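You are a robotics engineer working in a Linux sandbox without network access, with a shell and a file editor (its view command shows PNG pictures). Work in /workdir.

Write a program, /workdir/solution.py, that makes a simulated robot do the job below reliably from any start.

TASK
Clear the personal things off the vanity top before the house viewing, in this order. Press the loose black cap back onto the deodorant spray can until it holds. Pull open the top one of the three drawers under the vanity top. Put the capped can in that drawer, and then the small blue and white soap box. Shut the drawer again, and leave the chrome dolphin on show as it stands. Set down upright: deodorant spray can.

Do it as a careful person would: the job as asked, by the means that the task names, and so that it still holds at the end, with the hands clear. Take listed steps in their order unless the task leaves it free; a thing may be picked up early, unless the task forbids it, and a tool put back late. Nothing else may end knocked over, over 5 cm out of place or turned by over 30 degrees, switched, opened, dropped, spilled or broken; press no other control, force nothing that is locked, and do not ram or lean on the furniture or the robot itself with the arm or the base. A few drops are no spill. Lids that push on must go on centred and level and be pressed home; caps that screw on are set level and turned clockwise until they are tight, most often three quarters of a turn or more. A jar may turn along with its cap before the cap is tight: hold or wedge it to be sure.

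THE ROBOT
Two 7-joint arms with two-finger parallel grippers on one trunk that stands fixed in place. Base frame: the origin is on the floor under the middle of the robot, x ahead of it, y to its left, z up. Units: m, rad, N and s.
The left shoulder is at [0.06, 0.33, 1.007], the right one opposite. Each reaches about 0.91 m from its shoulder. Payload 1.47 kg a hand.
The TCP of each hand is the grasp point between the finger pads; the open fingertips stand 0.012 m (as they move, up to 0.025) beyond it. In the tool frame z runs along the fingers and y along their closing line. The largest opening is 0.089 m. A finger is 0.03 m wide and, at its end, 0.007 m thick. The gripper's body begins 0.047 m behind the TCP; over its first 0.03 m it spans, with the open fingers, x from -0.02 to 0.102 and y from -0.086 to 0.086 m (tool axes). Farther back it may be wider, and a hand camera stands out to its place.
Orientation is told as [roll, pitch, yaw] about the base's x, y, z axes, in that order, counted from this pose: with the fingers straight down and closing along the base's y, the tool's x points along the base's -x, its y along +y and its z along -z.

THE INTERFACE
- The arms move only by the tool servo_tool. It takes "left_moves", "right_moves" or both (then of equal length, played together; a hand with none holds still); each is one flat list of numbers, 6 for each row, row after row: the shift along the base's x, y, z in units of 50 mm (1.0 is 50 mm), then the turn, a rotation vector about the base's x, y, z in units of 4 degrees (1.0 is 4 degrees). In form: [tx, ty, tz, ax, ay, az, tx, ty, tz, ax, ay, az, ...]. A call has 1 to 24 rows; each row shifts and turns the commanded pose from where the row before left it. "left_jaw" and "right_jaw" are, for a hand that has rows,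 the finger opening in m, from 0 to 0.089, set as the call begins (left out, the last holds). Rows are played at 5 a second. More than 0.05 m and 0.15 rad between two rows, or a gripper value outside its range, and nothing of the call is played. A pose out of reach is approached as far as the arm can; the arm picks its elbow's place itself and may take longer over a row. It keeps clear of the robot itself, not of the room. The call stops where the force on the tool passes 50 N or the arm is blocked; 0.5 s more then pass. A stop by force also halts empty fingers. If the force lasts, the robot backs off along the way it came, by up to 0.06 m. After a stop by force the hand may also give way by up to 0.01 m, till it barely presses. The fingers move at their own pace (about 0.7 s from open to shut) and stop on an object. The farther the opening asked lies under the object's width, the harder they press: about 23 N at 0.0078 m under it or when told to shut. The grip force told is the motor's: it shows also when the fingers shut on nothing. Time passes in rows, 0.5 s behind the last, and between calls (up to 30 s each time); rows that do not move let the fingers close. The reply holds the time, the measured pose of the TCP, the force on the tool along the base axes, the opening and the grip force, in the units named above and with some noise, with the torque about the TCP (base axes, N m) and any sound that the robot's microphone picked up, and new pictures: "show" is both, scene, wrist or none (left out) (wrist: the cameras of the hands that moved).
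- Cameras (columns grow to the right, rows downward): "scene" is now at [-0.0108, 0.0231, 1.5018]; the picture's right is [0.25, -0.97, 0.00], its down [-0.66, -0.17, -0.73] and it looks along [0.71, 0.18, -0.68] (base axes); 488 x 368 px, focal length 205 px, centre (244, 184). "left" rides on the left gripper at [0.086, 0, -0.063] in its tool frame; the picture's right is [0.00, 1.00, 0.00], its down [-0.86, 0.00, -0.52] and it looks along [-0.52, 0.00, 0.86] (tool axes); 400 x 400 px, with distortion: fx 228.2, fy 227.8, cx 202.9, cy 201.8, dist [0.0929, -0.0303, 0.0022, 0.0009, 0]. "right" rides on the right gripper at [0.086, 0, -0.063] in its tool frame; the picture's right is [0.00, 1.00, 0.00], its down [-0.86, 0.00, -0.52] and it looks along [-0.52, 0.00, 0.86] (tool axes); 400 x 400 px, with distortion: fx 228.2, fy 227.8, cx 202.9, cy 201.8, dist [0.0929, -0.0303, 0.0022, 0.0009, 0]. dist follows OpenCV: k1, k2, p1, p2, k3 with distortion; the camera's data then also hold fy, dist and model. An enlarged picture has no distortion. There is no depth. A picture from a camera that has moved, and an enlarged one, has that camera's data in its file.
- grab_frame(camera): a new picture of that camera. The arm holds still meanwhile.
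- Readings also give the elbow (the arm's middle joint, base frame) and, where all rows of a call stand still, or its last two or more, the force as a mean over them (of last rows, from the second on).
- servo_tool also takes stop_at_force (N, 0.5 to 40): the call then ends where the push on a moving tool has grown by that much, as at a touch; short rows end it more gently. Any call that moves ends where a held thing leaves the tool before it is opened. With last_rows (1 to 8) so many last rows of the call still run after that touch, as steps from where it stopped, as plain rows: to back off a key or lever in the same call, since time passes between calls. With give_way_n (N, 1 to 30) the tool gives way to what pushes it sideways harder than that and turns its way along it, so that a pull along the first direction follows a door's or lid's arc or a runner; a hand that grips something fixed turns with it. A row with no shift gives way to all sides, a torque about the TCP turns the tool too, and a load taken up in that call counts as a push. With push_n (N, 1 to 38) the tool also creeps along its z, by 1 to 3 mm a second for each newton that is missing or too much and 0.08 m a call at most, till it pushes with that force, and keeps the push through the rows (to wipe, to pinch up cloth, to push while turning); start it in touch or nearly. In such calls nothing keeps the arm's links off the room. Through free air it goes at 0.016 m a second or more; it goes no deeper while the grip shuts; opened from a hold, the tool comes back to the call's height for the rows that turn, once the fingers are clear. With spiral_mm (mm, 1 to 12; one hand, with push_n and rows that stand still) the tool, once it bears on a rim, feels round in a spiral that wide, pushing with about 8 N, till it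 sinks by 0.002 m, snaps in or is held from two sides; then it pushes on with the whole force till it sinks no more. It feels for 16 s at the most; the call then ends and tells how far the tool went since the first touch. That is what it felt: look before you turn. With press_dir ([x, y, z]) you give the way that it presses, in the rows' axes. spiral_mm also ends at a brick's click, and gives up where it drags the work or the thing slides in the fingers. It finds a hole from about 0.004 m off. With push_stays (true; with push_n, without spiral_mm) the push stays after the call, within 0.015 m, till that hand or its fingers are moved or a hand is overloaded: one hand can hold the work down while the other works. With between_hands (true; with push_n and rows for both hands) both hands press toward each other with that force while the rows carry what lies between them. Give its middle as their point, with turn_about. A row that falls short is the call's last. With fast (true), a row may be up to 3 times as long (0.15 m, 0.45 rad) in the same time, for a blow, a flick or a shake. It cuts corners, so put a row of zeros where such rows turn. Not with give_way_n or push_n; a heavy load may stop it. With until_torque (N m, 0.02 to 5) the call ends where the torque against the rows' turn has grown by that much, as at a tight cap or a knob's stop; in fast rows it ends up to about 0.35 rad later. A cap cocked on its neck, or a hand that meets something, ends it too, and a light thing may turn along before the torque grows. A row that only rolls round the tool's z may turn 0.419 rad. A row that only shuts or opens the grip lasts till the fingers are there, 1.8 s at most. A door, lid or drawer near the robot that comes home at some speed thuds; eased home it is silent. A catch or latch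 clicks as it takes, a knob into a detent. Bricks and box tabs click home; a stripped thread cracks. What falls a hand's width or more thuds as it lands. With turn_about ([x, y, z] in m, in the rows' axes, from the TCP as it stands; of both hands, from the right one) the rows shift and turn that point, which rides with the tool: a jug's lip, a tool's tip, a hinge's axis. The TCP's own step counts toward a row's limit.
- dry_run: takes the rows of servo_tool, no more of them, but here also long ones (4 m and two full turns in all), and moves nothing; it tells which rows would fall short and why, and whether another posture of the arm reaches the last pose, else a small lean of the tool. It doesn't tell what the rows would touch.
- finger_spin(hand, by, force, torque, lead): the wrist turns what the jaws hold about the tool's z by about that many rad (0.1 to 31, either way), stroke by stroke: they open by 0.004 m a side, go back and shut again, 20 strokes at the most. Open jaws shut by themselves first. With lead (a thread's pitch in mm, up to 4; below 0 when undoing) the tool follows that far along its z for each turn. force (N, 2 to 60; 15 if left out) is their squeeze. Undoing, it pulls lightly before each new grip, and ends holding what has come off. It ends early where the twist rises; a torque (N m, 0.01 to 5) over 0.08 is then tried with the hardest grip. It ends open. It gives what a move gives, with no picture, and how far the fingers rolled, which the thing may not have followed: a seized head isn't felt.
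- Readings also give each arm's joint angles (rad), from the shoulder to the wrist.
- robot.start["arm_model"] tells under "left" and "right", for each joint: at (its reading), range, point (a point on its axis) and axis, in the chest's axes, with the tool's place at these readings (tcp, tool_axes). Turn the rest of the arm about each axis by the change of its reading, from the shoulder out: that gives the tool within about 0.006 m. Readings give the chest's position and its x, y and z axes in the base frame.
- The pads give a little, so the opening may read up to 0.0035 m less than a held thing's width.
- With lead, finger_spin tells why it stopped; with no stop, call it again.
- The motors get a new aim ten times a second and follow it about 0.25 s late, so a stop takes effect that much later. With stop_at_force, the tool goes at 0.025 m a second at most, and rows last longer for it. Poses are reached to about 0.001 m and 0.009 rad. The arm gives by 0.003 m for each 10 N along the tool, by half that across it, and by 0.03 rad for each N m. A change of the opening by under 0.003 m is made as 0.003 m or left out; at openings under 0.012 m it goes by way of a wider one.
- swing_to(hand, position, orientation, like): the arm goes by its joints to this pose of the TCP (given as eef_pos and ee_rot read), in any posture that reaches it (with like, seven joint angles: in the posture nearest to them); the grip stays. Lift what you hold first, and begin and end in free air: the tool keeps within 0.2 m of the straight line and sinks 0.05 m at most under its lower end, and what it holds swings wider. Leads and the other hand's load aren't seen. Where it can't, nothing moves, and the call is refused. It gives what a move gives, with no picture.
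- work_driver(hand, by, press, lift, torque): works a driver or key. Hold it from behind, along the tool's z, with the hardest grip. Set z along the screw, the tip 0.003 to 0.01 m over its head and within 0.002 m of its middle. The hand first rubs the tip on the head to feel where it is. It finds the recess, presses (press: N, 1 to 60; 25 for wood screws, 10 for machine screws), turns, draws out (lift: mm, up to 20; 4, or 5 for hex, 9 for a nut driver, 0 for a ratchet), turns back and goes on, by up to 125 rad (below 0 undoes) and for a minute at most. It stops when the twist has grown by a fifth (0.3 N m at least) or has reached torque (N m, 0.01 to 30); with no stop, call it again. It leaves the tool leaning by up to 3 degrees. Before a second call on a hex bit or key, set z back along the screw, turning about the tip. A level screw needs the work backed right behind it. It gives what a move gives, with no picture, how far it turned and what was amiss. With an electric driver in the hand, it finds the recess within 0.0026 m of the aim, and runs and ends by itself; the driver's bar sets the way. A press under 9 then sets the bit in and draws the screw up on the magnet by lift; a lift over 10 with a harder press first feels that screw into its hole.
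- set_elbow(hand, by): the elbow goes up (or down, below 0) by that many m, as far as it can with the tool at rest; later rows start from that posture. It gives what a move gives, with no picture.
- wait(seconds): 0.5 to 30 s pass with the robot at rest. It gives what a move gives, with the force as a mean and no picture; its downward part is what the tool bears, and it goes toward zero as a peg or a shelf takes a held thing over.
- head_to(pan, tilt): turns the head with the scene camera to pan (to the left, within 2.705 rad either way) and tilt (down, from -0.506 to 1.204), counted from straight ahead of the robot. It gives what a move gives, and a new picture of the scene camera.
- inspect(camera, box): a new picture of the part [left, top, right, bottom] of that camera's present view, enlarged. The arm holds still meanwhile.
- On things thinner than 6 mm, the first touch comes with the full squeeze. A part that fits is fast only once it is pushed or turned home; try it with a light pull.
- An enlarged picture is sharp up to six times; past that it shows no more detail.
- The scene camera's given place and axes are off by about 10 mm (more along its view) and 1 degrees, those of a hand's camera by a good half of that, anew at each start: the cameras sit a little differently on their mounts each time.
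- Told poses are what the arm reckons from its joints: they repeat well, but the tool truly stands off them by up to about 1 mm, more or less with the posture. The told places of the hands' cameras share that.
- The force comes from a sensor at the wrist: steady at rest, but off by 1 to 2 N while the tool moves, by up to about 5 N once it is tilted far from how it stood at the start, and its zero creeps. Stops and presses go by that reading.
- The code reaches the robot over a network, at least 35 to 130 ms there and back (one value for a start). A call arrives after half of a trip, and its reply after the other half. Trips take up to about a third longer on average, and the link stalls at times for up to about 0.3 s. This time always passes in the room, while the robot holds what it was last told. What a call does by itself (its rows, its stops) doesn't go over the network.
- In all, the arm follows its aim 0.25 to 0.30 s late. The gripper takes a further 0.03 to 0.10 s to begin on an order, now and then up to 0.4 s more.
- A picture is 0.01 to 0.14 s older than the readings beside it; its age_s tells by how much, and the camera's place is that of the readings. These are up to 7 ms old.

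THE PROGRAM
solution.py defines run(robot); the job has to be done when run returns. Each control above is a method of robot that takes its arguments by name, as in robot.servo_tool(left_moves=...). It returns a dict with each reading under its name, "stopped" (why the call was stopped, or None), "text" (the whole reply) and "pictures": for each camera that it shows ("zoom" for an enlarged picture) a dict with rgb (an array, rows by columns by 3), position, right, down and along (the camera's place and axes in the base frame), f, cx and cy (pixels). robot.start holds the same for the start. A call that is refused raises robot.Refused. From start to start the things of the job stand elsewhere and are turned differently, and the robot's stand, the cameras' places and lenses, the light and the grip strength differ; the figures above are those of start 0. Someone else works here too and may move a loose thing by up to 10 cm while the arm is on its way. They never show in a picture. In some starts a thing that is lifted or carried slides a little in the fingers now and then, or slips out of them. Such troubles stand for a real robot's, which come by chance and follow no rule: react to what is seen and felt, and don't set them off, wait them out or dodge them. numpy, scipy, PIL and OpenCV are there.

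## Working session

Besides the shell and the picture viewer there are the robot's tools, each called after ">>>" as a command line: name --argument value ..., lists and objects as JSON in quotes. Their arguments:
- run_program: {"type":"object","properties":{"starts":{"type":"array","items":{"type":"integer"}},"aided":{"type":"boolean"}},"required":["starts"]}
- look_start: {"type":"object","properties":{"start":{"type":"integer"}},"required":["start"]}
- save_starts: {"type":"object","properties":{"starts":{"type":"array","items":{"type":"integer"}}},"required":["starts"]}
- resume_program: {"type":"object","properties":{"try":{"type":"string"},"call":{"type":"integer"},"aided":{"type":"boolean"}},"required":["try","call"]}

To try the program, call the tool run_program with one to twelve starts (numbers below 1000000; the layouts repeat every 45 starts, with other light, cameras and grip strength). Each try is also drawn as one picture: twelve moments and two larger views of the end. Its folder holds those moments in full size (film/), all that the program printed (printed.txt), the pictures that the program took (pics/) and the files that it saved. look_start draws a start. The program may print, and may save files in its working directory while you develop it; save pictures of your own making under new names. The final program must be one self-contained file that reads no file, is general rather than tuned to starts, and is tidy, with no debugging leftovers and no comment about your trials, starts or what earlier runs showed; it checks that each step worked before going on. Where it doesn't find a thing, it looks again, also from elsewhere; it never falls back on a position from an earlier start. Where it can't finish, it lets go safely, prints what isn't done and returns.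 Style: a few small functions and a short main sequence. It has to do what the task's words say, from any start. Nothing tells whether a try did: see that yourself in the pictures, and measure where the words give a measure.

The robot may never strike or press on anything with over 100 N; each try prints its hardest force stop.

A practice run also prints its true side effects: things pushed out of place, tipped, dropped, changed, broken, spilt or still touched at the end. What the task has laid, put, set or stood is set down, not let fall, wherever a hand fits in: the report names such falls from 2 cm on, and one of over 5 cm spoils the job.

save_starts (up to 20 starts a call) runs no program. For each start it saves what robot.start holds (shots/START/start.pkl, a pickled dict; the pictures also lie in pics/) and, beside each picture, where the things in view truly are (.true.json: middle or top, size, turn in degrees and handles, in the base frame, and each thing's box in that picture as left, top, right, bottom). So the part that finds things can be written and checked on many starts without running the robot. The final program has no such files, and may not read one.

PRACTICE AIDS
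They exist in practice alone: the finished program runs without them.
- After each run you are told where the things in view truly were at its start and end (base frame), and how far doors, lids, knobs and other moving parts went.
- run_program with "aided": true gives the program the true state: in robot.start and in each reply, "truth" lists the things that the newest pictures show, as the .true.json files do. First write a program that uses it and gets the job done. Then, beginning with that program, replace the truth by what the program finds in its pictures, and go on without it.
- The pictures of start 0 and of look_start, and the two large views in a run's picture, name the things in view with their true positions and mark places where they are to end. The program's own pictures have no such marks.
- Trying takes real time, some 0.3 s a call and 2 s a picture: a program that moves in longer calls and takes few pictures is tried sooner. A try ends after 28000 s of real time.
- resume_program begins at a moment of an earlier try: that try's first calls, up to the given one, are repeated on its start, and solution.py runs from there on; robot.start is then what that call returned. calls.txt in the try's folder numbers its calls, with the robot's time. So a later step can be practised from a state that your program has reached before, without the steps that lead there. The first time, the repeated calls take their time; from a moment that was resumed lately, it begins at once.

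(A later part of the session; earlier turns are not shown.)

```bash
cd /workdir && cat src/a_base.py src/b_arm.py
```

```text
"""Cap the deodorant can, then put it and the soap box away in the vanity's top drawer.

Poses are 4 x 4 matrices in the base frame. The vanity's frame has its origin on the floor
under the top knob, x into the vanity and y to the left along it.
"""
from collections import namedtuple
from contextlib import suppress
from copy import copy
from itertools import product

import cv2
import numpy as np
from scipy.ndimage import map_coordinates, minimum_filter
from scipy.optimize import least_squares
from scipy.spatial.transform import Rotation

HANDS = ("left", "right")
OPEN = 0.089

# Sizes of the furniture and of the things (m).
TOP_Z, FLOOR_Z, KNOB_Z = 0.85, 0.596, (0.68, 0.47, 0.26)
RADIUS, CAP_H, CAN_H, CAP_SEAT = 0.024, 0.043, 0.154, 0.123
SOAP = np.array([0.092, 0.062, 0.034])
DOLPHIN = np.array([0.139, 0.064, 0.136])


class Failed(Exception):
    """A step cannot be done."""


class Slipped(Failed):
    """A held thing has left the fingers."""


# ---------------------------------------------------------------- geometry

def shift(x=0.0, y=0.0, z=0.0):
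    pose = np.eye(4)
    pose[:3, 3] = x, y, z
    return pose


def turn(x=0.0, y=0.0, z=0.0):
    pose = np.eye(4)
    pose[:3, :3] = cv2.Rodrigues(np.array([x, y, z], float))[0]
    return pose


def apply(pose, points):
    """The point(s) in the frame of the pose(s)."""
    origin = pose[:3, 3] if pose.ndim == 2 else pose[:, None, :3, 3]
    return np.asarray(points) @ np.swapaxes(pose[..., :3, :3], -1, -2) + origin


def unit(v):
    return v / np.maximum(np.linalg.norm(v, axis=-1, keepdims=True), 1e-12)


def heading(v):
    return np.arctan2(v[1], v[0])


def gap(a, b):
    return np.linalg.norm(a[:3, 3] - b[:3, 3])


def difference(a, b):
    """Shift and rotation vector that lead from pose(s) a to pose(s) b."""
    rotation = b[..., :3, :3] @ np.swapaxes(a[..., :3, :3], -1, -2)
    return b[..., :3, 3] - a[..., :3, 3], Rotation.from_matrix(rotation).as_rotvec()


def blend(first, last, part):
    """The poses that lie this part of the way from the first ones to the last ones."""
    offset, rotation = difference(first, last)
    poses = first.copy()
    poses[:, :3, :3] = Rotation.from_rotvec(part * rotation).as_matrix() @ first[:, :3, :3]
    poses[:, :3, 3] += part * offset
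    return poses


def grid(*axes):
    return np.stack(np.meshgrid(*axes, indexing="ij"), -1).reshape(-1, len(axes))


def around(point, span, step):
    steps = np.arange(-span, span + 1e-6, step)
    return point + grid(steps, steps, [0])


def spins(angles):
    poses = np.tile(np.eye(4), (len(angles), 1, 1))
    poses[:, :3, :3] = Rotation.from_rotvec(np.outer(angles, (0, 0, 1))).as_matrix()
    return poses


def spread_over(places, poses):
    """Each of the poses, shifted to each of the places."""
    poses = np.tile(poses, (len(places), 1, 1, 1))
    poses[..., :3, 3] += places[:, None]
    return poses.reshape(-1, 4, 4)


DOWN = turn(y=np.pi)
FINE_TURNS = spins(np.arange(48) * np.pi / 24)
TURNS = FINE_TURNS[::2]


def aim(point, azimuth, tilt, roll=0.0):
    """Tool pose whose fingers lean from straight down toward azimuth; camera ahead at roll 0."""
    return shift(*point) @ turn(z=azimuth) @ turn(y=-tilt) @ turn(z=np.pi + roll) @ DOWN


def at_height(poses, z):
    """The pose(s), raised to z where they are lower."""
    poses = poses.copy()
    poses[..., 2, 3] = np.maximum(poses[..., 2, 3], z)
    return poses


# ---------------------------------------------------------------- arm model

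def hand_spheres(jaw):
    """Spheres [x, y, z, radius] in the tool frame that fill the hand at this opening."""
    y, reach = jaw / 2, 0.013 * np.sqrt(max(0.0, 1 - (jaw / OPEN) ** 2))
    side = [(0.008, y + 0.004, reach, 0.007), (-0.008, y + 0.004, reach, 0.007),
            (0.006, y + 0.005, reach - 0.018, 0.009), (-0.006, y + 0.005, reach - 0.018, 0.009),
            (0, y + 0.012, reach - 0.036, 0.012), (0, y + 0.028, reach - 0.052, 0.014),
            (0, y / 2 + 0.034, -0.072, 0.014), (0, 0.024, -0.074, 0.027), (0, 0.02, -0.1, 0.034)]
    middle = [(0, 0, -0.074, 0.027), (0, 0, -0.13, 0.04), (0, 0, -0.165, 0.041),
              (0, 0, -0.205, 0.045), (0, 0, -0.245, 0.05),
              (0.088, 0, -0.076, 0.022), (0.058, 0, -0.105, 0.012), (-0.043, 0, -0.108, 0.025)]
    return np.array(side + [(a, -b, c, r) for a, b, c, r in side] + middle)


class Arm:
    """Kinematics of one arm, for many postures at once."""

    def __init__(self, start, hand):
        model, chest = start["arm_model"][hand], np.array(start["chest axes"]).T
        self.rest, self.limits = np.array(model["at"]), np.array(model["range"])
        self.points = np.array(model["point"]) @ chest.T + start["chest position"]
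        self.axes = unit(np.array(model["axis"]) @ chest.T)
        self.tool = shift(*(chest @ model["tcp"] + start["chest position"]))
        self.tool[:3, :3] = Rotation.from_matrix(chest @ np.array(model["tool_axes"]).T).as_matrix()
        self.twists = np.zeros((7, 4, 4))
        self.twists[:, :3, :3] = np.cross(np.eye(3), self.axes[:, None])
        self.twists[:, :3, 3] = np.cross(self.points, self.axes)
        self.shoulder, self.sign = self.points[0], np.sign(self.axes[0, 2])
        _, _, upper, elbow, wrist, _, _ = self.points
        along = self.axes[4] * np.sign(self.axes[4] @ (wrist - elbow))
        side = -self.axes[5]
        self.spheres = [(1, (upper + self.shoulder) / 2, 0.08), (2, upper, 0.06), (3, elbow, 0.095),
                        (3, wrist - 0.32 * along, 0.065), (3, wrist - 0.24 * along, 0.055),
                        (4, wrist - 0.17 * along, 0.052), (4, wrist - 0.15 * along + 0.05 * side, 0.05),
                        (4, wrist - 0.11 * along + 0.08 * side, 0.042),
                        (4, wrist - 0.06 * along + 0.085 * side, 0.04),
                        (4, wrist + 0.075 * side, 0.05), (5, wrist, 0.058)]

    def links(self, q):
        """How each link has moved from rest, and the tool's pose."""
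        moves, total = [], np.eye(4)
        for twist, angle in zip(self.twists, (q - self.rest).T[:, :, None, None]):
            total = total @ (np.eye(4) + np.sin(angle) * twist + (1 - np.cos(angle)) * (twist @ twist))
            moves.append(total)
        return np.stack(moves, 1), total @ self.tool

    def solve(self, q, goal, rounds):
        """Least joint motion toward the goal poses, as the servo does it. Returns q and its miss."""
        for left in range(rounds, -1, -1):
            moves, tool = self.links(q)
            offset, rotation = difference(tool, goal)
            error = np.hstack([offset, 0.3 * rotation])
            if left:
                axes = np.einsum("nkij,kj->nki", moves[..., :3, :3], self.axes)
                points = np.einsum("nkij,kj->nki", moves[..., :3, :3], self.points) + moves[..., :3, 3]
                jac = np.concatenate([np.cross(axes, tool[:, None, :3, 3] - points), 0.3 * axes], 2)
                square = jac.transpose(0, 2, 1) @ jac + 1e-4 * np.eye(6)
                step = (jac @ np.linalg.solve(square, error[..., None]))[..., 0]
                q = q + step * np.minimum(1, 0.4 / (np.abs(step).max(1, keepdims=True) + 1e-9))
        return q, np.linalg.norm(error, axis=1)

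    def posture(self, goal, swivel=0.0):
        """Elbow-up postures for the goal poses."""
        wrist = goal[:, :3, 3] - 0.25 * goal[:, :3, 2] - self.shoulder
        q = np.tile([0, 0.3, 0, 1.7, 0, 0.8, 0], (len(goal), 1))
        q[:, 0] = self.sign * np.arctan2(wrist[:, 1], wrist[:, 0]) - 0.7 * swivel
        q[:, 2] = swivel
        moves, tool = self.links(q)
        roll = (difference(tool, goal)[1] * (moves[:, 6, :3, :3] @ self.axes[6])).sum(1)
        q[:, 6] += roll
        q, miss = self.solve(q, goal, 18)
        q[:, ::2] = (q[:, ::2] + np.pi) % (2 * np.pi) - np.pi
        return q, miss

    def body(self, q, jaw, load=None):
        """Centres and radii of the spheres that fill the arm, the hand and its load."""
        moves, tool = self.links(q)
        local = np.broadcast_to(hand_spheres(jaw), (len(q),) + hand_spheres(jaw).shape)
        if load is not None:
            local = np.concatenate([local, load], 1)
        arm = np.stack([moves[:, k, :3, :3] @ p + moves[:, k, :3, 3] for k, p, _ in self.spheres], 1)
        hand = local[..., :3] @ tool[:, :3, :3].transpose(0, 2, 1) + tool[:, None, :3, 3]
        hand[:, len(hand_spheres(jaw)):, 2] += 0.008  # a load may rest on something
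        radii = np.concatenate([[r for _, _, r in self.spheres], local[0, :, 3]])
        return np.concatenate([arm, hand], 1), radii
```

```bash
cd /workdir && cat src/c_room.py src/e_body.py
```

```text
# ---------------------------------------------------------------- what is in the way

FURNITURE = [  # x, y and z ranges in the vanity's frame
    ((0.0, 0.6), (-1.2, 1.2), (0.78, TOP_Z)),       # top
    ((0.015, 0.6), (0.19, 1.2), (0.0, 0.78)),       # cabinet left of, right of and under the drawer
    ((0.015, 0.6), (-1.2, -0.19), (0.0, 0.78)),
    ((0.0, 0.6), (-0.19, 0.19), (0.0, 0.56)),
    ((0.425, 0.6), (-1.2, 1.2), (TOP_Z, 2.0)),      # mirror wall
    ((-1.0, 0.0), (-1.2, -0.54), (0.0, 0.87)),      # side wing, its taps and its wall
    ((-0.5, 0.0), (-1.2, -0.85), (TOP_Z, 1.04)),
    ((-1.5, 0.6), (-1.2, -1.0), (TOP_Z, 2.0)),
    ((0.04, 0.45), (0.28, 0.83), (TOP_Z, 0.87)),    # basin and its taps
    ((0.27, 0.45), (0.42, 0.68), (TOP_Z, 1.02)),
    ((0.2, 0.45), (-1.0, -0.75), (TOP_Z, 1.3)),     # vase and its flowers
    ((0.05, 0.45), (-1.0, -0.6), (1.3, 2.0)),
    ((-0.45, 0.6), (0.93, 1.4), (0.0, 1.1)),        # chest at the left end
]
DRAWER = [  # the same for the shut drawer: floor, sides, front wall and front panel
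    ((0.03, 0.39), (-0.19, 0.19), (0.565, FLOOR_Z)),
    ((0.03, 0.39), (0.177, 0.195), (0.565, 0.705)),
    ((0.03, 0.39), (-0.195, -0.177), (0.565, 0.705)),
    ((0.028, 0.055), (-0.215, 0.215), (0.565, 0.705)),
    ((0.021, 0.041), (-0.215, 0.215), (0.715, 0.78)),
]
PLATE = ((-0.2, 0.162), (-0.462, 0.462), (0.68, 0.74))
TRUNK = [PLATE, ((-0.13, -0.05), (-0.04, 0.04), (0.74, 1.5)), ((-0.15, 0.06), (-0.1, 0.1), (1.42, 1.6))]
SIZES = {"cap": (2 * RADIUS, 2 * RADIUS, CAP_H), "can": (2 * RADIUS, 2 * RADIUS, CAN_H),
         "capped can": (2 * RADIUS, 2 * RADIUS, CAP_SEAT + CAP_H), "soap box": SOAP, "dolphin": DOLPHIN}
ROUND = ("cap", "can", "capped can")

Solid = namedtuple("Solid", "pose half rounding")  # a box whose edges along its z are rounded


def solid(frame, ranges, rounding=0.0):
    low, high = np.array(ranges, float).T
    return Solid(frame @ shift(*(low + high) / 2), (high - low) / 2 - (rounding, rounding, 0), rounding)


def thing_solid(name, pose, margin=0.0):
    """A thing's pose has its origin in the middle of its foot."""
    x, y, z = SIZES[name]
    rounding = {"soap box": 0.004, "dolphin": 0.02}.get(name, RADIUS) + margin
    x, y = x / 2 + margin, y / 2 + margin
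    return solid(pose, ((-x, x), (-y, y), (-margin, z + margin)), rounding)


def distance(points, body):
    out = np.maximum(np.abs((points - body.pose[:3, 3]) @ body.pose[:3, :3]) - body.half, 0)
    flat = np.maximum(np.hypot(out[..., 0], out[..., 1]) - body.rounding, 0)
    return np.hypot(flat, out[..., 2])


def upright(pose):
    return pose[2, 2] > 0.97


def lying(pose):
    """Whether a thing lies on its side or leans."""
    return bool(abs(pose[2, 2]) < 0.97)


def rolling(name, pose):
    return name in ROUND and lying(pose)


def middle(name, pose):
    return pose[..., :3, 3] + pose[..., :3, 2] * SIZES[name][2] / 2


def height(name, pose):
    x, y, z = np.abs(pose[2, :3]) * SIZES[name]
    return z + (np.hypot(x, y) if name in ROUND else x + y)


def summit(name, pose):
    return middle(name, pose) + (0, 0, height(name, pose) / 2)


def foot(name, pose):
    return middle(name, pose) - (0, 0, height(name, pose) / 2)


def resting(name, pose):
    """A thing that is turned as in the pose and rests on the level at the origin."""
    return shift(*-foot(name, pose)) @ pose


def in_drawer(pose):
    return bool(pose[2, 3] < TOP_Z - 0.05)


class Room:
    """What is known so far: the vanity's pose, how far the drawer is out, and the loose things."""

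    def __init__(self):
        self.vanity, self.out = None, 0.0
        self.things, self.brushes = {}, []

    def drawer(self):
        return self.vanity @ shift(-self.out)

    def knob(self):
        return self.drawer() @ shift(z=KNOB_Z[0])

    def ahead(self):
        return heading(self.vanity[:3, 0])

    def note(self, name, pose):
        """Remember where a thing is, and forget the others that it rules out."""
        for other in ("can", "cap") if name == "capped can" else ("capped can",) if name == "can" else ():
            self.things.pop(other, None)
        self.things[name] = pose

    def pulled(self, first, last):
        """How far a move from one pose to another has drawn the drawer out."""
        return (first - last)[:3, 3] @ self.vanity[:3, 0]

    def slide_to(self, out):
        """Move the drawer, and with it the things inside."""
        along = shift(*(self.out - out) * self.vanity[:3, 0])
        self.things = {name: along @ pose if in_drawer(pose) else pose for name, pose in self.things.items()}
        self.out = out

    def walls(self):
        return [solid(self.drawer(), ranges) for ranges in DRAWER[1:]]

    def loose(self, skip=()):
        return [brush._replace(pose=self.drawer() @ brush.pose) for brush in self.brushes] + [
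            thing_solid(name, pose, 0.01 if name == "dolphin" else 0.003)
            for name, pose in self.things.items() if name not in skip]

    def solids(self, skip=()):
        drawer = [] if "drawer" in skip else [solid(self.drawer(), ranges) for ranges in DRAWER]
        return [solid(self.vanity, ranges) for ranges in FURNITURE] + drawer + self.loose(skip)

    def travel(self):
        """How far the drawer can come out before its front nears the robot's own plate."""
        front = apply(self.vanity, [(0.021, y, 0.71) for y in np.linspace(-0.215, 0.215, 44)])
        plate = solid(np.eye(4), PLATE)
        return next((out for out in np.arange(0.275, 0.1, -0.005)
                     if distance(front - out * self.vanity[:3, 0], plate).min() > 0.008), 0.1)


# ---------------------------------------------------------------- moving

class Body:
    """The robot's controls, in terms of poses."""

    def __init__(self, robot):
        self.robot, self.state, self.heard = robot, dict(robot.start), ""
        self.arms = {hand: Arm(robot.start, hand) for hand in HANDS}

    def call(self, control, **arguments):
        reply = getattr(self.robot, control)(**arguments)
        self.state.update(reply)
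        self.heard += reply.get("heard", "")
        return reply

    def pose(self, hand):
        pose = shift(*self.state[hand + "_eef_pos"])
        pose[:3, :3] = Rotation.from_euler("xyz", self.state[hand + "_ee_rot"]).as_matrix()
        return pose @ DOWN

    def joints(self, hand):
        return np.array(self.state[hand + "_joint angles"])

    def width(self, hand):
        return self.state[hand + "_grip_width"]

    def play(self, hand, rows, **options):
        """Play rows of [shift, rotation vector]; returns why they were stopped, or None."""
        rows = np.asarray(rows) / np.repeat([0.05, np.radians(4)], 3)
        for first in range(0, len(rows), 24):
            options[hand + "_moves"] = rows[first:first + 24].ravel().tolist()
            if self.call("servo_tool", **options)["stopped"]:
                break
        return self.state["stopped"]

    def move(self, hand, goal, step=0.04, **options):
        """Go straight to the goal pose and settle there."""
        offset, rotation = difference(self.pose(hand), goal)
        count = int(1 + max(np.linalg.norm(offset) / step, np.linalg.norm(rotation) / (3 * step)))
        return self.play(hand, [np.r_[offset, rotation] / count] * count + [np.zeros(6)], **options)

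    def grip(self, hand, jaw):
        self.play(hand, np.zeros((3, 6)), **{hand + "_jaw": jaw})
        return self.width(hand)

    def swing(self, hand, q):
        """Go to a posture by the joints, in steps short enough for the tool to stay near a line."""
        arm, first = self.arms[hand], self.joints(hand)
        steps = int(1 + np.abs(q - first)[:6].max() / 1.1)
        for like in np.linspace(first, q, steps + 1)[1:]:
            pose = arm.links(like[None])[1][0] @ DOWN
            self.call("swing_to", hand=hand, position=pose[:3, 3].tolist(), like=like.tolist(),
                      orientation=Rotation.from_matrix(pose[:3, :3]).as_euler("xyz").tolist())
```

```bash
cd /workdir && cat src/d_plan.py
```

```text
# ---------------------------------------------------------------- planning

FREE_Z = 1.12                                    # the tool swings freely above this height
LOOK_BACK = 0.13                                 # first look at a thing from this far behind its grip
TILTS = np.array([-0.9, -0.6, -0.3, 0.0, 0.25, 0.5, 0.7, 0.9, 1.1, 1.3])
JAW = {"cap": 0.064, "can": 0.062, "capped can": 0.062, "soap box": 0.078}  # just clear of the thing
FOLDED = [-0.2, 0.0, 1.75, 0.0, 1.52]            # joints 2 to 6 with the hand close above the shoulder
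FINGERTIP = shift(0.015, 0, -0.025)              # from the lower corner of the shut fingers to the TCP

Plan = namedtuple("Plan", "cost hand posture poses")


def cheapest(plans):
    return min((plan for plan in plans if plan and np.isfinite(plan.cost)), key=lambda plan: plan.cost,
               default=None)


class Planner:
    """Tries out straight tool paths on the arm model; an infinite cost means it can't be done."""

    def __init__(self, arms, room):
        self.arms, self.room = arms, room
        self.snags = {hand: [] for hand in HANDS}  # postures in which an arm met something unforeseen
        self.drags = []                            # from where things have been drawn, and which way

    def crowding(self, hand, centres, radii, skip, own=0):
        """Grows as spheres come within 3 cm of anything. The first `own` ones may touch the trunk."""
        trunk = [solid(np.eye(4), ranges) for ranges in TRUNK]
        for name, arm in self.arms.items():
            top = 1.08 if name == hand else 1.4
            trunk.append(solid(shift(*arm.shoulder[:2]), ((-0.1, 0.1), (-0.1, 0.1), (0.8, top)), 0.1))
        room = [(distance(centres, body) - radii).min(1) for body in self.room.solids(skip)]
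        room = np.array(room + [(distance(centres[:, own:], body) - radii[own:]).min(1) for body in trunk])
        return np.where(room.min(0) < 0.002, np.inf, (np.maximum(1 - room / 0.03, 0) ** 2).sum(0))

    def strain(self, hand, q, jaw, load=None, skip=()):
        """Cost of postures: things close by, joints near their ends, a stretched elbow and known snags."""
        arm = self.arms[hand]
        low = np.maximum(arm.limits[:, 0], (-9, -1.3, -9, 0.55, -9, -1.2, -9))
        high = np.minimum(arm.limits[:, 1], (9, 1.75, 9, 2.8, 9, 2.3, 9))
        spare = np.minimum(q - low, high - q)
        cost = (np.maximum(1 - spare / 0.4, 0) ** 2).sum(1) + 0.03 * (q[:, 4] ** 2 + q[:, 5] ** 2 / 4)
        cost += sum(4 * np.maximum(1 - np.abs(q - snag).max(1) / 0.4, 0) for snag in self.snags[hand])
        cost[spare.min(1) < 0.05] = np.inf
        return cost + self.crowding(hand, *arm.body(q, jaw, load), skip, own=4)

    def stand(self, hand, poses, jaw, load=None, skip=()):
        """The best posture for each tool pose, and its cost."""
        arm, local = self.arms[hand], hand_spheres(jaw)
        centres = apply(poses, local[:, :3])
        near = np.flatnonzero(np.linalg.norm(self.wrists(hand, poses), axis=1) < 0.72)
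        near = near[np.isfinite(self.crowding(hand, centres[near], local[:, 3], skip))] if len(near) else near
        best, costs = np.zeros((len(poses), 7)), np.full(len(poses), np.inf)
        for swivel in (0.0, 0.7, -0.7) if len(near) else ():
            q, miss = arm.posture(poses[near], swivel)
            cost = self.strain(hand, q, jaw, None if load is None else load[near], skip) + 0.2 * abs(swivel)
            better = (miss < 0.001) & (cost < costs[near])
            best[near[better]], costs[near[better]] = q[better], cost[better]
        return best, costs

    def trace(self, hand, q, costs, way, jaw, load=None, skip=()):
        """Follow straight lines through the way's poses. Returns the last postures and worst costs."""
        arm, q, costs = self.arms[hand], q.copy(), costs.copy()
        for goal in way:
            live = np.flatnonzero(np.isfinite(costs))
            if not len(live):
                break
            first = arm.links(q[live])[1]
            offset, rotation = difference(first, goal[live])
            steps = int(1 + max(np.linalg.norm(offset, axis=1).max() / 0.02,
                                np.linalg.norm(rotation, axis=1).max() / 0.12))
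            for part in np.arange(1, steps + 1) / steps:
                moved, miss = arm.solve(q[live], blend(first, goal[live], part), 2)
                cost = self.strain(hand, moved, jaw, None if load is None else load[live], skip)
                cost[(miss > 0.002) | (np.abs(moved - q[live]).max(1) > 0.3)] = np.inf
                q[live], costs[live] = moved, np.maximum(costs[live], cost)
                live, first = live[np.isfinite(cost)], first[np.isfinite(cost)]
                if not len(live):
                    break
        return q, costs

    def approach(self, hand, poses, back, jaw, skip=()):
        """Postures at the poses and high above `back`, and the cost of coming down from there."""
        q, costs = self.stand(hand, poses, jaw, skip=skip)
        high, costs = self.trace(hand, q, costs, [back], jaw, skip=skip)
        high, costs = self.trace(hand, high, costs, [self.overhead(hand, back)], OPEN if skip else jaw)
        return q, high, costs

    def overhead(self, hand, poses):
        """The poses, raised to where the arm swings freely and drawn in as far as its reach requires."""
        poses = at_height(poses, FREE_Z)
        x, y, z = self.wrists(hand, poses).T
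        excess = np.maximum(1 - np.sqrt(np.maximum(0.64 ** 2 - z ** 2, 0.1)) / np.hypot(x, y), 0)
        poses[:, :2, 3] -= np.transpose([x * excess, y * excess])
        return poses

    def wrists(self, hand, poses):
        """Where the wrist is, from the shoulder, at these tool poses."""
        return poses[:, :3, 3] - 0.247 * poses[:, :3, 2] - self.arms[hand].shoulder

    def route(self, hand, first, last):
        """Postures to swing through: the direct way where it is clear, else round with the arm folded."""
        arm = self.arms[hand]
        crowding = self.crowding(hand, *arm.body(np.linspace(first, last, 40), OPEN), (), own=4)
        if crowding.max() <= crowding[[0, -1]].max() + 0.05:
            return [last]
        return [np.r_[first[0], FOLDED, first[6]], np.r_[last[0], FOLDED, last[6]], last]

    def view(self, point, back, azimuth, tilt, hands=HANDS):
        """A pose that points the hand at a place from this far back, about from the given direction."""
        swerves = np.array([(a, t) for a in np.arange(-1.2, 1.3, 0.2) for t in np.arange(-0.2, 0.5, 0.1)])
        poses = np.array([aim(point, azimuth + a, tilt + t) @ shift(z=-back) for a, t in swerves])
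        plans = []
        for hand in hands:
            _, high, costs = self.approach(hand, poses, poses, OPEN)
            costs += swerves ** 2 @ (2, 8)
            k = np.argmin(costs)
            plans.append(Plan(costs[k], hand, high[k], dict(back=poses[k])))
        return cheapest(plans)

    def carry(self, name, goals, goal_costs, onto=None):
        """The cheapest way for one hand to take a thing and set it down at one of the goal poses."""
        holds, kinds, picks = grips(name, self.room.things[name])
        loads = np.array([load_spheres(name, hold) for hold in holds])
        return cheapest(self.carry_with(hand, name, holds, loads, kinds, picks, goals, goal_costs, onto)
                        for hand in HANDS)

    def carry_with(self, hand, name, holds, loads, kinds, picks, goals, goal_costs, onto):
        jaw, skip = JAW[name], (name, onto)
        backs = picks @ shift(z=-LOOK_BACK)
        q_pick, q_high, pick_costs = self.approach(hand, picks, backs, jaw, (name,))
        pick_costs += 0.6 * (lean(picks) - 0.4) ** 2
        usable = np.unique(kinds[np.isfinite(pick_costs)])
        if not len(usable):
            return None
        place_kinds = np.repeat(usable, len(goals))
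        places = (goals[None] @ holds[usable, None]).reshape(-1, 4, 4)
        q_place, place_costs = self.stand(hand, places, jaw, loads[place_kinds], skip)
        leaves = places if in_drawer(goals[0]) else places @ shift(z=-0.07)
        _, place_costs = self.trace(hand, q_place, place_costs, [leaves, at_height(leaves, 1.0)], jaw, skip=skip)
        place_costs += np.tile(goal_costs, len(usable)) + np.where(bool(onto) & (lean(places) < -0.35), np.inf, 0)
        i, j = np.nonzero((kinds[:, None] == place_kinds) & np.isfinite(pick_costs[:, None] + place_costs))
        costs = pick_costs[i] + place_costs[j] + 0.1 * np.abs(q_pick[i] - q_place[j]).sum(1)
        order = np.argsort(costs)[:600]
        for chunk in np.array_split(order, len(order) // 100 + 1) if len(order) else ():
            a, b = i[chunk], j[chunk]
            up, load = shift(z=0.035) @ picks[a], loads[kinds[a]]
            for level, aside in product(self.levels(name, goals[0], onto), self.sidesteps(name, goals[0])):
                over = shift(z=max(level - foot(name, goals[0])[2], 0.035)) @ places[b]
                high = at_height(up, over[:, 2, 3])
                way = [aside @ up if in_drawer(self.room.things[name]) else high, aside @ high,
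                       stand_off(over) if onto else over]
                q, cost = self.trace(hand, q_pick[a], np.zeros(len(a)), [up], jaw, skip=(name,))
                q, cost = self.trace(hand, q, cost, way + [over], jaw, load, (name,))
                q, cost = self.trace(hand, q, cost, [places[b]], jaw, load, skip)
                q, cost = self.trace(hand, q, cost, [leaves[b], at_height(leaves[b], FREE_Z)], jaw, skip=skip)
                k = np.argmin(cost + costs[chunk])
                if np.isfinite(cost[k]):
                    poses = dict(back=backs[a[k]], pick=picks[a[k]], way=np.array(way)[:, k], over=over[k],
                                 place=places[b[k]], leave=leaves[b[k]],
                                 goal=places[b[k]] @ np.linalg.inv(holds[kinds[a[k]]]))
                    return Plan(cost[k] + costs[chunk[k]] + 2 * (level - TOP_Z), hand, q_high[a[k]], poses)
        return None

    def levels(self, name, goal, onto):
        """Heights at which to carry a thing's foot, lowest first."""
        inside = [FLOOR_Z + 0.05] if in_drawer(goal) and in_drawer(self.room.things[name]) else []
        return [TOP_Z + 0.18] if onto else inside + [TOP_Z + 0.035, TOP_Z + 0.08, TOP_Z + 0.2]

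    def sidesteps(self, name, goal):
        """Shifts that keep a lifted thing clear of the overhang, and from passing over the bare floor."""
        room, pose = self.room, self.room.things[name]
        x, y, _ = apply(np.linalg.inv(room.vanity), middle(name, pose))
        if in_drawer(pose):
            steps = np.outer((1, 0.3), (0.029 - room.out / 2 - x, np.clip(y, -0.09, 0.09) - y))
        else:
            steps = np.outer(in_drawer(goal) and abs(y) > 0.2, (min(0.07 - x, 0), np.clip(y, -0.13, 0.13) - y))
        return [shift(*room.vanity[:3, :2] @ step) for step in steps]

    def awkwardness(self, name, poses):
        """Roughly what it costs to take a thing from above at each of the poses, which share one stance."""
        _, _, picks = grips(name, poses[0])
        picks = picks[(picks[:, 2, 2] < -0.7) & ((lean(picks) > -0.15) | (name in ROUND))]
        holds = np.linalg.inv(poses[0]) @ picks[::len(picks) // 90 + 1]
        picks = (poses[None] @ holds[:, None]).reshape(-1, 4, 4)
        costs = [self.stand(hand, picks, JAW[name], skip=(name,))[1].reshape(-1, len(poses)) for hand in HANDS]
        return np.minimum(np.min(costs, (0, 1)), 4)

    def set_aside(self, name, stance):
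        """The cheapest way to carry a thing to a place on the top from which it is easily taken again."""
        goals, costs = handy_spots(self.room, name, stance, self.arms)
        return self.carry(name, goals, costs if name in ROUND else costs + self.awkwardness(name, goals))

    def strokes(self, name):
        """Offsets by which to draw a thing that does not roll to a handier place, and their costs."""
        pose = self.room.things[name]
        goals, costs = handy_spots(self.room, name, resting(name, pose), self.arms)
        offsets = middle(name, goals[::6]) - middle(name, pose)
        return offsets, costs[::6] + self.awkwardness(name, spread_over(offsets, pose[None]))

    def rolling_strokes(self, name):
        """Short strokes for a lying round thing; their costs count the whole way to where it can be taken."""
        room, pose = self.room, self.room.things[name]
        leans = abs(pose[2, 2]) > 0.25
        slides, rolls = np.meshgrid([0.0] if leans else np.arange(-8, 9) * 0.02, np.arange(-16, 17) * 0.01)
        axes = turn(z=heading(pose[:3, 2]))[:3, :2].T
        ends = spread_over(np.dstack([slides, rolls]).reshape(-1, 2) @ axes, pose[None])
        spare = clearance(name, ends, room.walls() + room.loose((name,))).reshape(rolls.shape)
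        depth = middle(name, np.linalg.inv(room.vanity) @ ends)[:, 0].reshape(rolls.shape)
        here = (slides == 0) & (rolls == 0)
        tolls = 0.2 + 300 * np.maximum(0.002 - spare, 0) + (0 if in_drawer(pose) else 100 * (depth < 0.06))
        ways = spread_costs(np.where(here, 0, np.inf), tolls)
        goals = (ways <= np.percentile(ways, 35)) & ~here
        costs = np.where(goals, 10 * np.abs(depth - (-0.1 if in_drawer(pose) else 0.12)), np.inf)
        costs[goals] += 3 * self.awkwardness(name, ends[goals.ravel()]) + tolls[goals]
        short = (np.abs(slides) < 0.09) & (np.abs(rolls) < 0.025) & ~here
        costs = spread_costs(costs, tolls) + spread_costs(np.where(here, 0, np.inf), tolls - 0.2)
        return np.dstack([slides, 2 * rolls])[short] @ axes, 5 * costs[short]

    def drag(self, name, offsets, offset_costs):
        """The cheapest way to lay a fingertip on top of a thing and draw it along by one of the offsets."""
        pose = self.room.things[name]
        for place, way in self.drags:
            if np.linalg.norm(place - middle(name, pose)) < 0.008:
                offset_costs = offset_costs + 100 * np.maximum(unit(offsets) @ way, 0) ** 4
        touches = fingertip_poses(name, pose, offsets[np.argmin(offset_costs)])
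        return cheapest(self.drag_with(hand, name, touches, offsets, offset_costs) for hand in HANDS)

    def drag_with(self, hand, name, touches, offsets, offset_costs):
        pose, backs = self.room.things[name], shift(z=0.03) @ touches @ shift(z=-0.08)
        q, high, costs = self.approach(hand, touches, backs, 0.0, (name,))
        a, b = np.divmod(np.argsort(costs[:, None] + offset_costs, None)[:600], len(offsets))
        ends = touches[a]
        ends[:, :3, 3] += offsets[b]
        leaves = shift(z=0.03) @ ends @ shift(z=-0.08 * in_drawer(pose))
        loads = np.array([load_spheres(name, np.linalg.inv(pose) @ touch) for touch in touches[a]])
        q, costs = self.trace(hand, q[a], costs[a], [ends], 0.0, None if rolling(name, pose) else loads, (name,))
        _, costs = self.trace(hand, q, costs, [leaves, at_height(leaves, FREE_Z)], 0.0, skip=(name,))
        k = np.argmin(costs + offset_costs[b])
        return Plan(costs[k] + offset_costs[b[k]], hand, high[a[k]],
                    dict(back=backs[a[k]], touch=touches[a[k]], end=ends[k], leave=leaves[k]))

    def slide(self, target):
        """The grip, on the knob or on the rim of its front, that takes the drawer nearest to the target."""
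        knob = [turn(x=roll) @ aim((-0.004, 0, 0), np.pi, tilt)
                for roll in np.arange(-1.2, 1.3, 0.2) for tilt in (-0.6, -0.75, -0.95)]
        rim = [aim((0.031, y, 0.088), azimuth, tilt) for y in (-0.1, -0.05, 0, 0.05, 0.1)
               for azimuth in (np.pi / 2, -np.pi / 2) for tilt in (-0.4, 0, 0.4)]
        return cheapest(self.slide_with(hand, np.array(holds), aside, target)
                        for hand in HANDS for holds, aside in ((knob, -0.012), (rim, 0.0)))

    def slide_with(self, hand, holds, aside, target):
        room, was = self.room, self.room.out
        away = shift(aside) @ holds @ shift(z=-0.045)
        grip, back = room.knob() @ holds, room.knob() @ away
        q, high, costs = self.approach(hand, grip, back, 0.06)
        stages = []
        for out in np.linspace(was, target, int(2 + abs(target - was) / 0.02))[1:]:
            room.slide_to(out)
            q, costs = self.trace(hand, q, costs, [room.knob() @ holds], 0.04, skip=("drawer",))
            stages.append((out, q, costs))
        plan = None
        for out, q, costs in reversed(stages):
            room.slide_to(out)
            leave = room.knob() @ away
            costs = self.trace(hand, q, costs, [leave, at_height(leave, FREE_Z)], 0.06)[1]
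            k = np.argmin(costs)
            if np.isfinite(costs[k]):
                plan = Plan(costs[k] + 100 * abs(target - out), hand, high[k],
                            dict(back=back[k], grip=grip[k], end=room.knob() @ holds[k], leave=leave[k]))
                break
        room.slide_to(was)
        return plan


def lean(tools):
    """How far the fingers lean from straight down; positive with the camera on top."""
    return np.arctan2(tools[..., 2, 0], -tools[..., 2, 2])


def stand_off(tools):
    """The poses, drawn back level so that the camera sees past a held cap what lay under it."""
    back = unit(tools[..., :3, 0] * (1, 1, 0)) * (0.05 + 0.055 * np.maximum(lean(tools), 0))[..., None]
    tools = tools.copy()
    tools[..., :3, 3] -= back
    return tools


def round_holds(name, pose):
    """Tool poses relative to a round thing: near its top if it stands, anywhere along it if it lies."""
    if lying(pose):
        heights = SIZES[name][2] / 2 + np.array([0] if name == "cap" else [-0.05, 0, 0.03, 0.055])
        holds = np.array([aim((0, 0, z), 0, tilt, roll) @ shift(z=-0.015 * np.sin(tilt))
                          for z in heights for tilt in np.arange(0, np.pi, 0.15) for roll in (0, np.pi)])
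        palm = hand_spheres(JAW[name])[hand_spheres(JAW[name])[:, 2] < -0.05]
        spare = distance(apply(holds, palm[:, :3]), thing_solid(name, np.eye(4))) - palm[:, 3]
        return holds[spare.min(1) > 0.004]
    point = summit(name, pose) - (0, 0, {"cap": 0.01, "capped can": 0.03, "can": 0.047}[name])
    holds = [aim(point, heading(pose[:3, 0]), abs(tilt), np.pi * (tilt < 0)) for tilt in TILTS]
    return np.linalg.inv(pose) @ np.array(holds)


def grips(name, pose):
    """Tool poses relative to the thing, and for each way to take it the number of one and its pose."""
    if name in ROUND:
        holds, turns = round_holds(name, pose), FINE_TURNS if lying(pose) else TURNS
        picks = (pose @ turns)[None] @ holds[:, None]
        return holds, np.repeat(np.arange(len(holds)), len(turns)), picks.reshape(-1, 4, 4)
    point = foot(name, pose) + (0, 0, max(height(name, pose) / 2, 0.029))
    level = [k for k in range(3) if abs(pose[2, k]) < 0.7]
    long = max(level, key=lambda k: SIZES[name][k])
    picks = np.array([aim(point, heading(way * pose[:3, long]), tilt) for way in (1, -1) for tilt in TILTS])
    return np.linalg.inv(pose) @ picks, np.arange(len(picks)), picks


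def load_spheres(name, hold):
    """Spheres in the tool frame that fill a held thing."""
    x, y, z = SIZES[name]
    if name == "soap box":
        spheres = [(a * (x / 2 - 0.01), b * (y / 2 - 0.01), z / 2, 0.013) for a in (-1, 0, 1) for b in (-1, 1)]
    else:
        spheres = [(0, 0, h, RADIUS + 0.001) for h in np.linspace(0.022, z - 0.021, 5)]
    spheres = np.array(spheres)
    return np.column_stack([apply(np.linalg.inv(hold), spheres[:, :3]), spheres[:, 3]])


def next_stances(name, pose):
    """How to set a thing down, best first: the soap box as it lies, a round thing upright or else on its side."""
    if name == "soap box":
        return [resting(name, turn(z=-heading(pose[:3, int(abs(pose[2, 0]) > 0.7)])) @ pose)]
    return [np.eye(4)] * bool(pose[2, 2] > -0.7) + [resting(name, turn(y=np.pi / 2))] * (not upright(pose))


def clearance(name, poses, others):
    """How far a thing at each of the poses stays from the other solids."""
    spheres = load_spheres(name, np.eye(4))
    gaps = [(distance(apply(poses, spheres[:, :3]), body) - spheres[:, 3]).min(1) for body in others]
    return np.min([np.ones(len(poses))] + gaps, 0)


def free_spots(name, stance, feet, others):
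    """Poses at the feet, turned all ways, that stay clear of the other solids, and by how far."""
    goals = (np.array(feet)[:, None] @ TURNS @ stance).reshape(-1, 4, 4)
    spare = clearance(name, goals, others)
    return goals[spare > 0.006], spare[spare > 0.006]


def drawer_spots(room, name):
    """Poses on the drawer's floor or, for the soap box, on what lies there; the costs keep a gap for the soap."""
    others = room.walls() + room.loose((name,))
    feet = [room.drawer() @ shift(x, y, FLOOR_Z) for x in np.arange(0.1, max(room.out - 0.03, 0.121), 0.02)
            for y in np.arange(-0.135, 0.14, 0.03)]
    raised = [shift(z=0.03) @ pose for pose in feet] * (name == "soap box")
    stance = next_stances(name, room.things[name])[0]
    goals, spare = free_spots(name, stance, feet + raised, others)
    costs = np.maximum(1 - spare / 0.03, 0) ** 2 + 5 * (goals[:, 2, 3] - stance[2, 3] > FLOOR_Z + 0.01)
    if name != "soap box" and not in_drawer(room.things.get("soap box", room.vanity @ shift(z=TOP_Z))):
        gaps, widths = free_spots("soap box", np.eye(4), feet, others)
        for widest in gaps[np.argsort(widths)[-1:]]:
            costs += 25 * np.maximum(0.2 - np.linalg.norm(goals[:, :3, 3] - widest[:3, 3], axis=1), 0)
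    return goals, costs


def handy_spots(room, name, stance, arms):
    """Free poses on the front of the top, and costs that favour those near a shoulder."""
    xs = (0.11, 0.15) if lying(stance) else (0.06, 0.12)
    feet = [room.vanity @ shift(x, y, TOP_Z) for x in xs for y in np.arange(-0.36, 0.2, 0.06)]
    goals, spare = free_spots(name, stance, feet, room.loose((name,)))
    reach = np.min([np.linalg.norm(goals[:, :2, 3] - arm.shoulder[:2], axis=1) for arm in arms.values()], 0)
    far = np.linalg.norm(goals[:, :3, 3] - room.knob()[:3, 3], axis=1)
    rolls_off = np.abs(goals[:, :3, 2] @ room.vanity[:3, 1]) * (name in ROUND)
    costs = 3 * np.maximum(1 - spare / 0.08, 0) ** 2 + 20 * np.maximum(reach - 0.55, 0) + 2 * far + 3 * rolls_off
    return goals, costs - costs.min()


def spread_costs(costs, tolls):
    """For each cell of a map, the least sum of a cell's cost and the tolls on the way between the two."""
    for _ in costs:
        costs = np.minimum(costs, minimum_filter(costs, 3) + tolls)
    return costs


def fingertip_poses(name, pose, stroke):
    """Tool poses with a shut fingertip on top of a thing; on a can, at several places of its body."""
    points, tips = [summit(name, pose)], [FINGERTIP]
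    if rolling(name, pose):
        side = turn(z=heading(pose[:3, 2]))[:3, 1]
        up = np.cross(pose[:3, 2], side)
        spots = apply(pose, grid([0], [0], [CAP_H / 2] if name == "cap" else (0.03, 0.075, 0.105))) + RADIUS * up
        points = [spot + lead * (stroke @ side) * side for spot in spots for lead in (-0.2, 0.1)]
        tips += [FINGERTIP @ turn(z=np.pi)] + [shift(0.007, 0, -0.025) @ turn(z=way * np.pi / 2) for way in (1, -1)]
    return np.array([aim(point, heading(way), tilt) @ tip for point in points for way in TURNS[:, :3, 0]
                     for tilt in (0.3, 0.5, 0.8, 1.0, 1.15, 1.3) for tip in tips])
```

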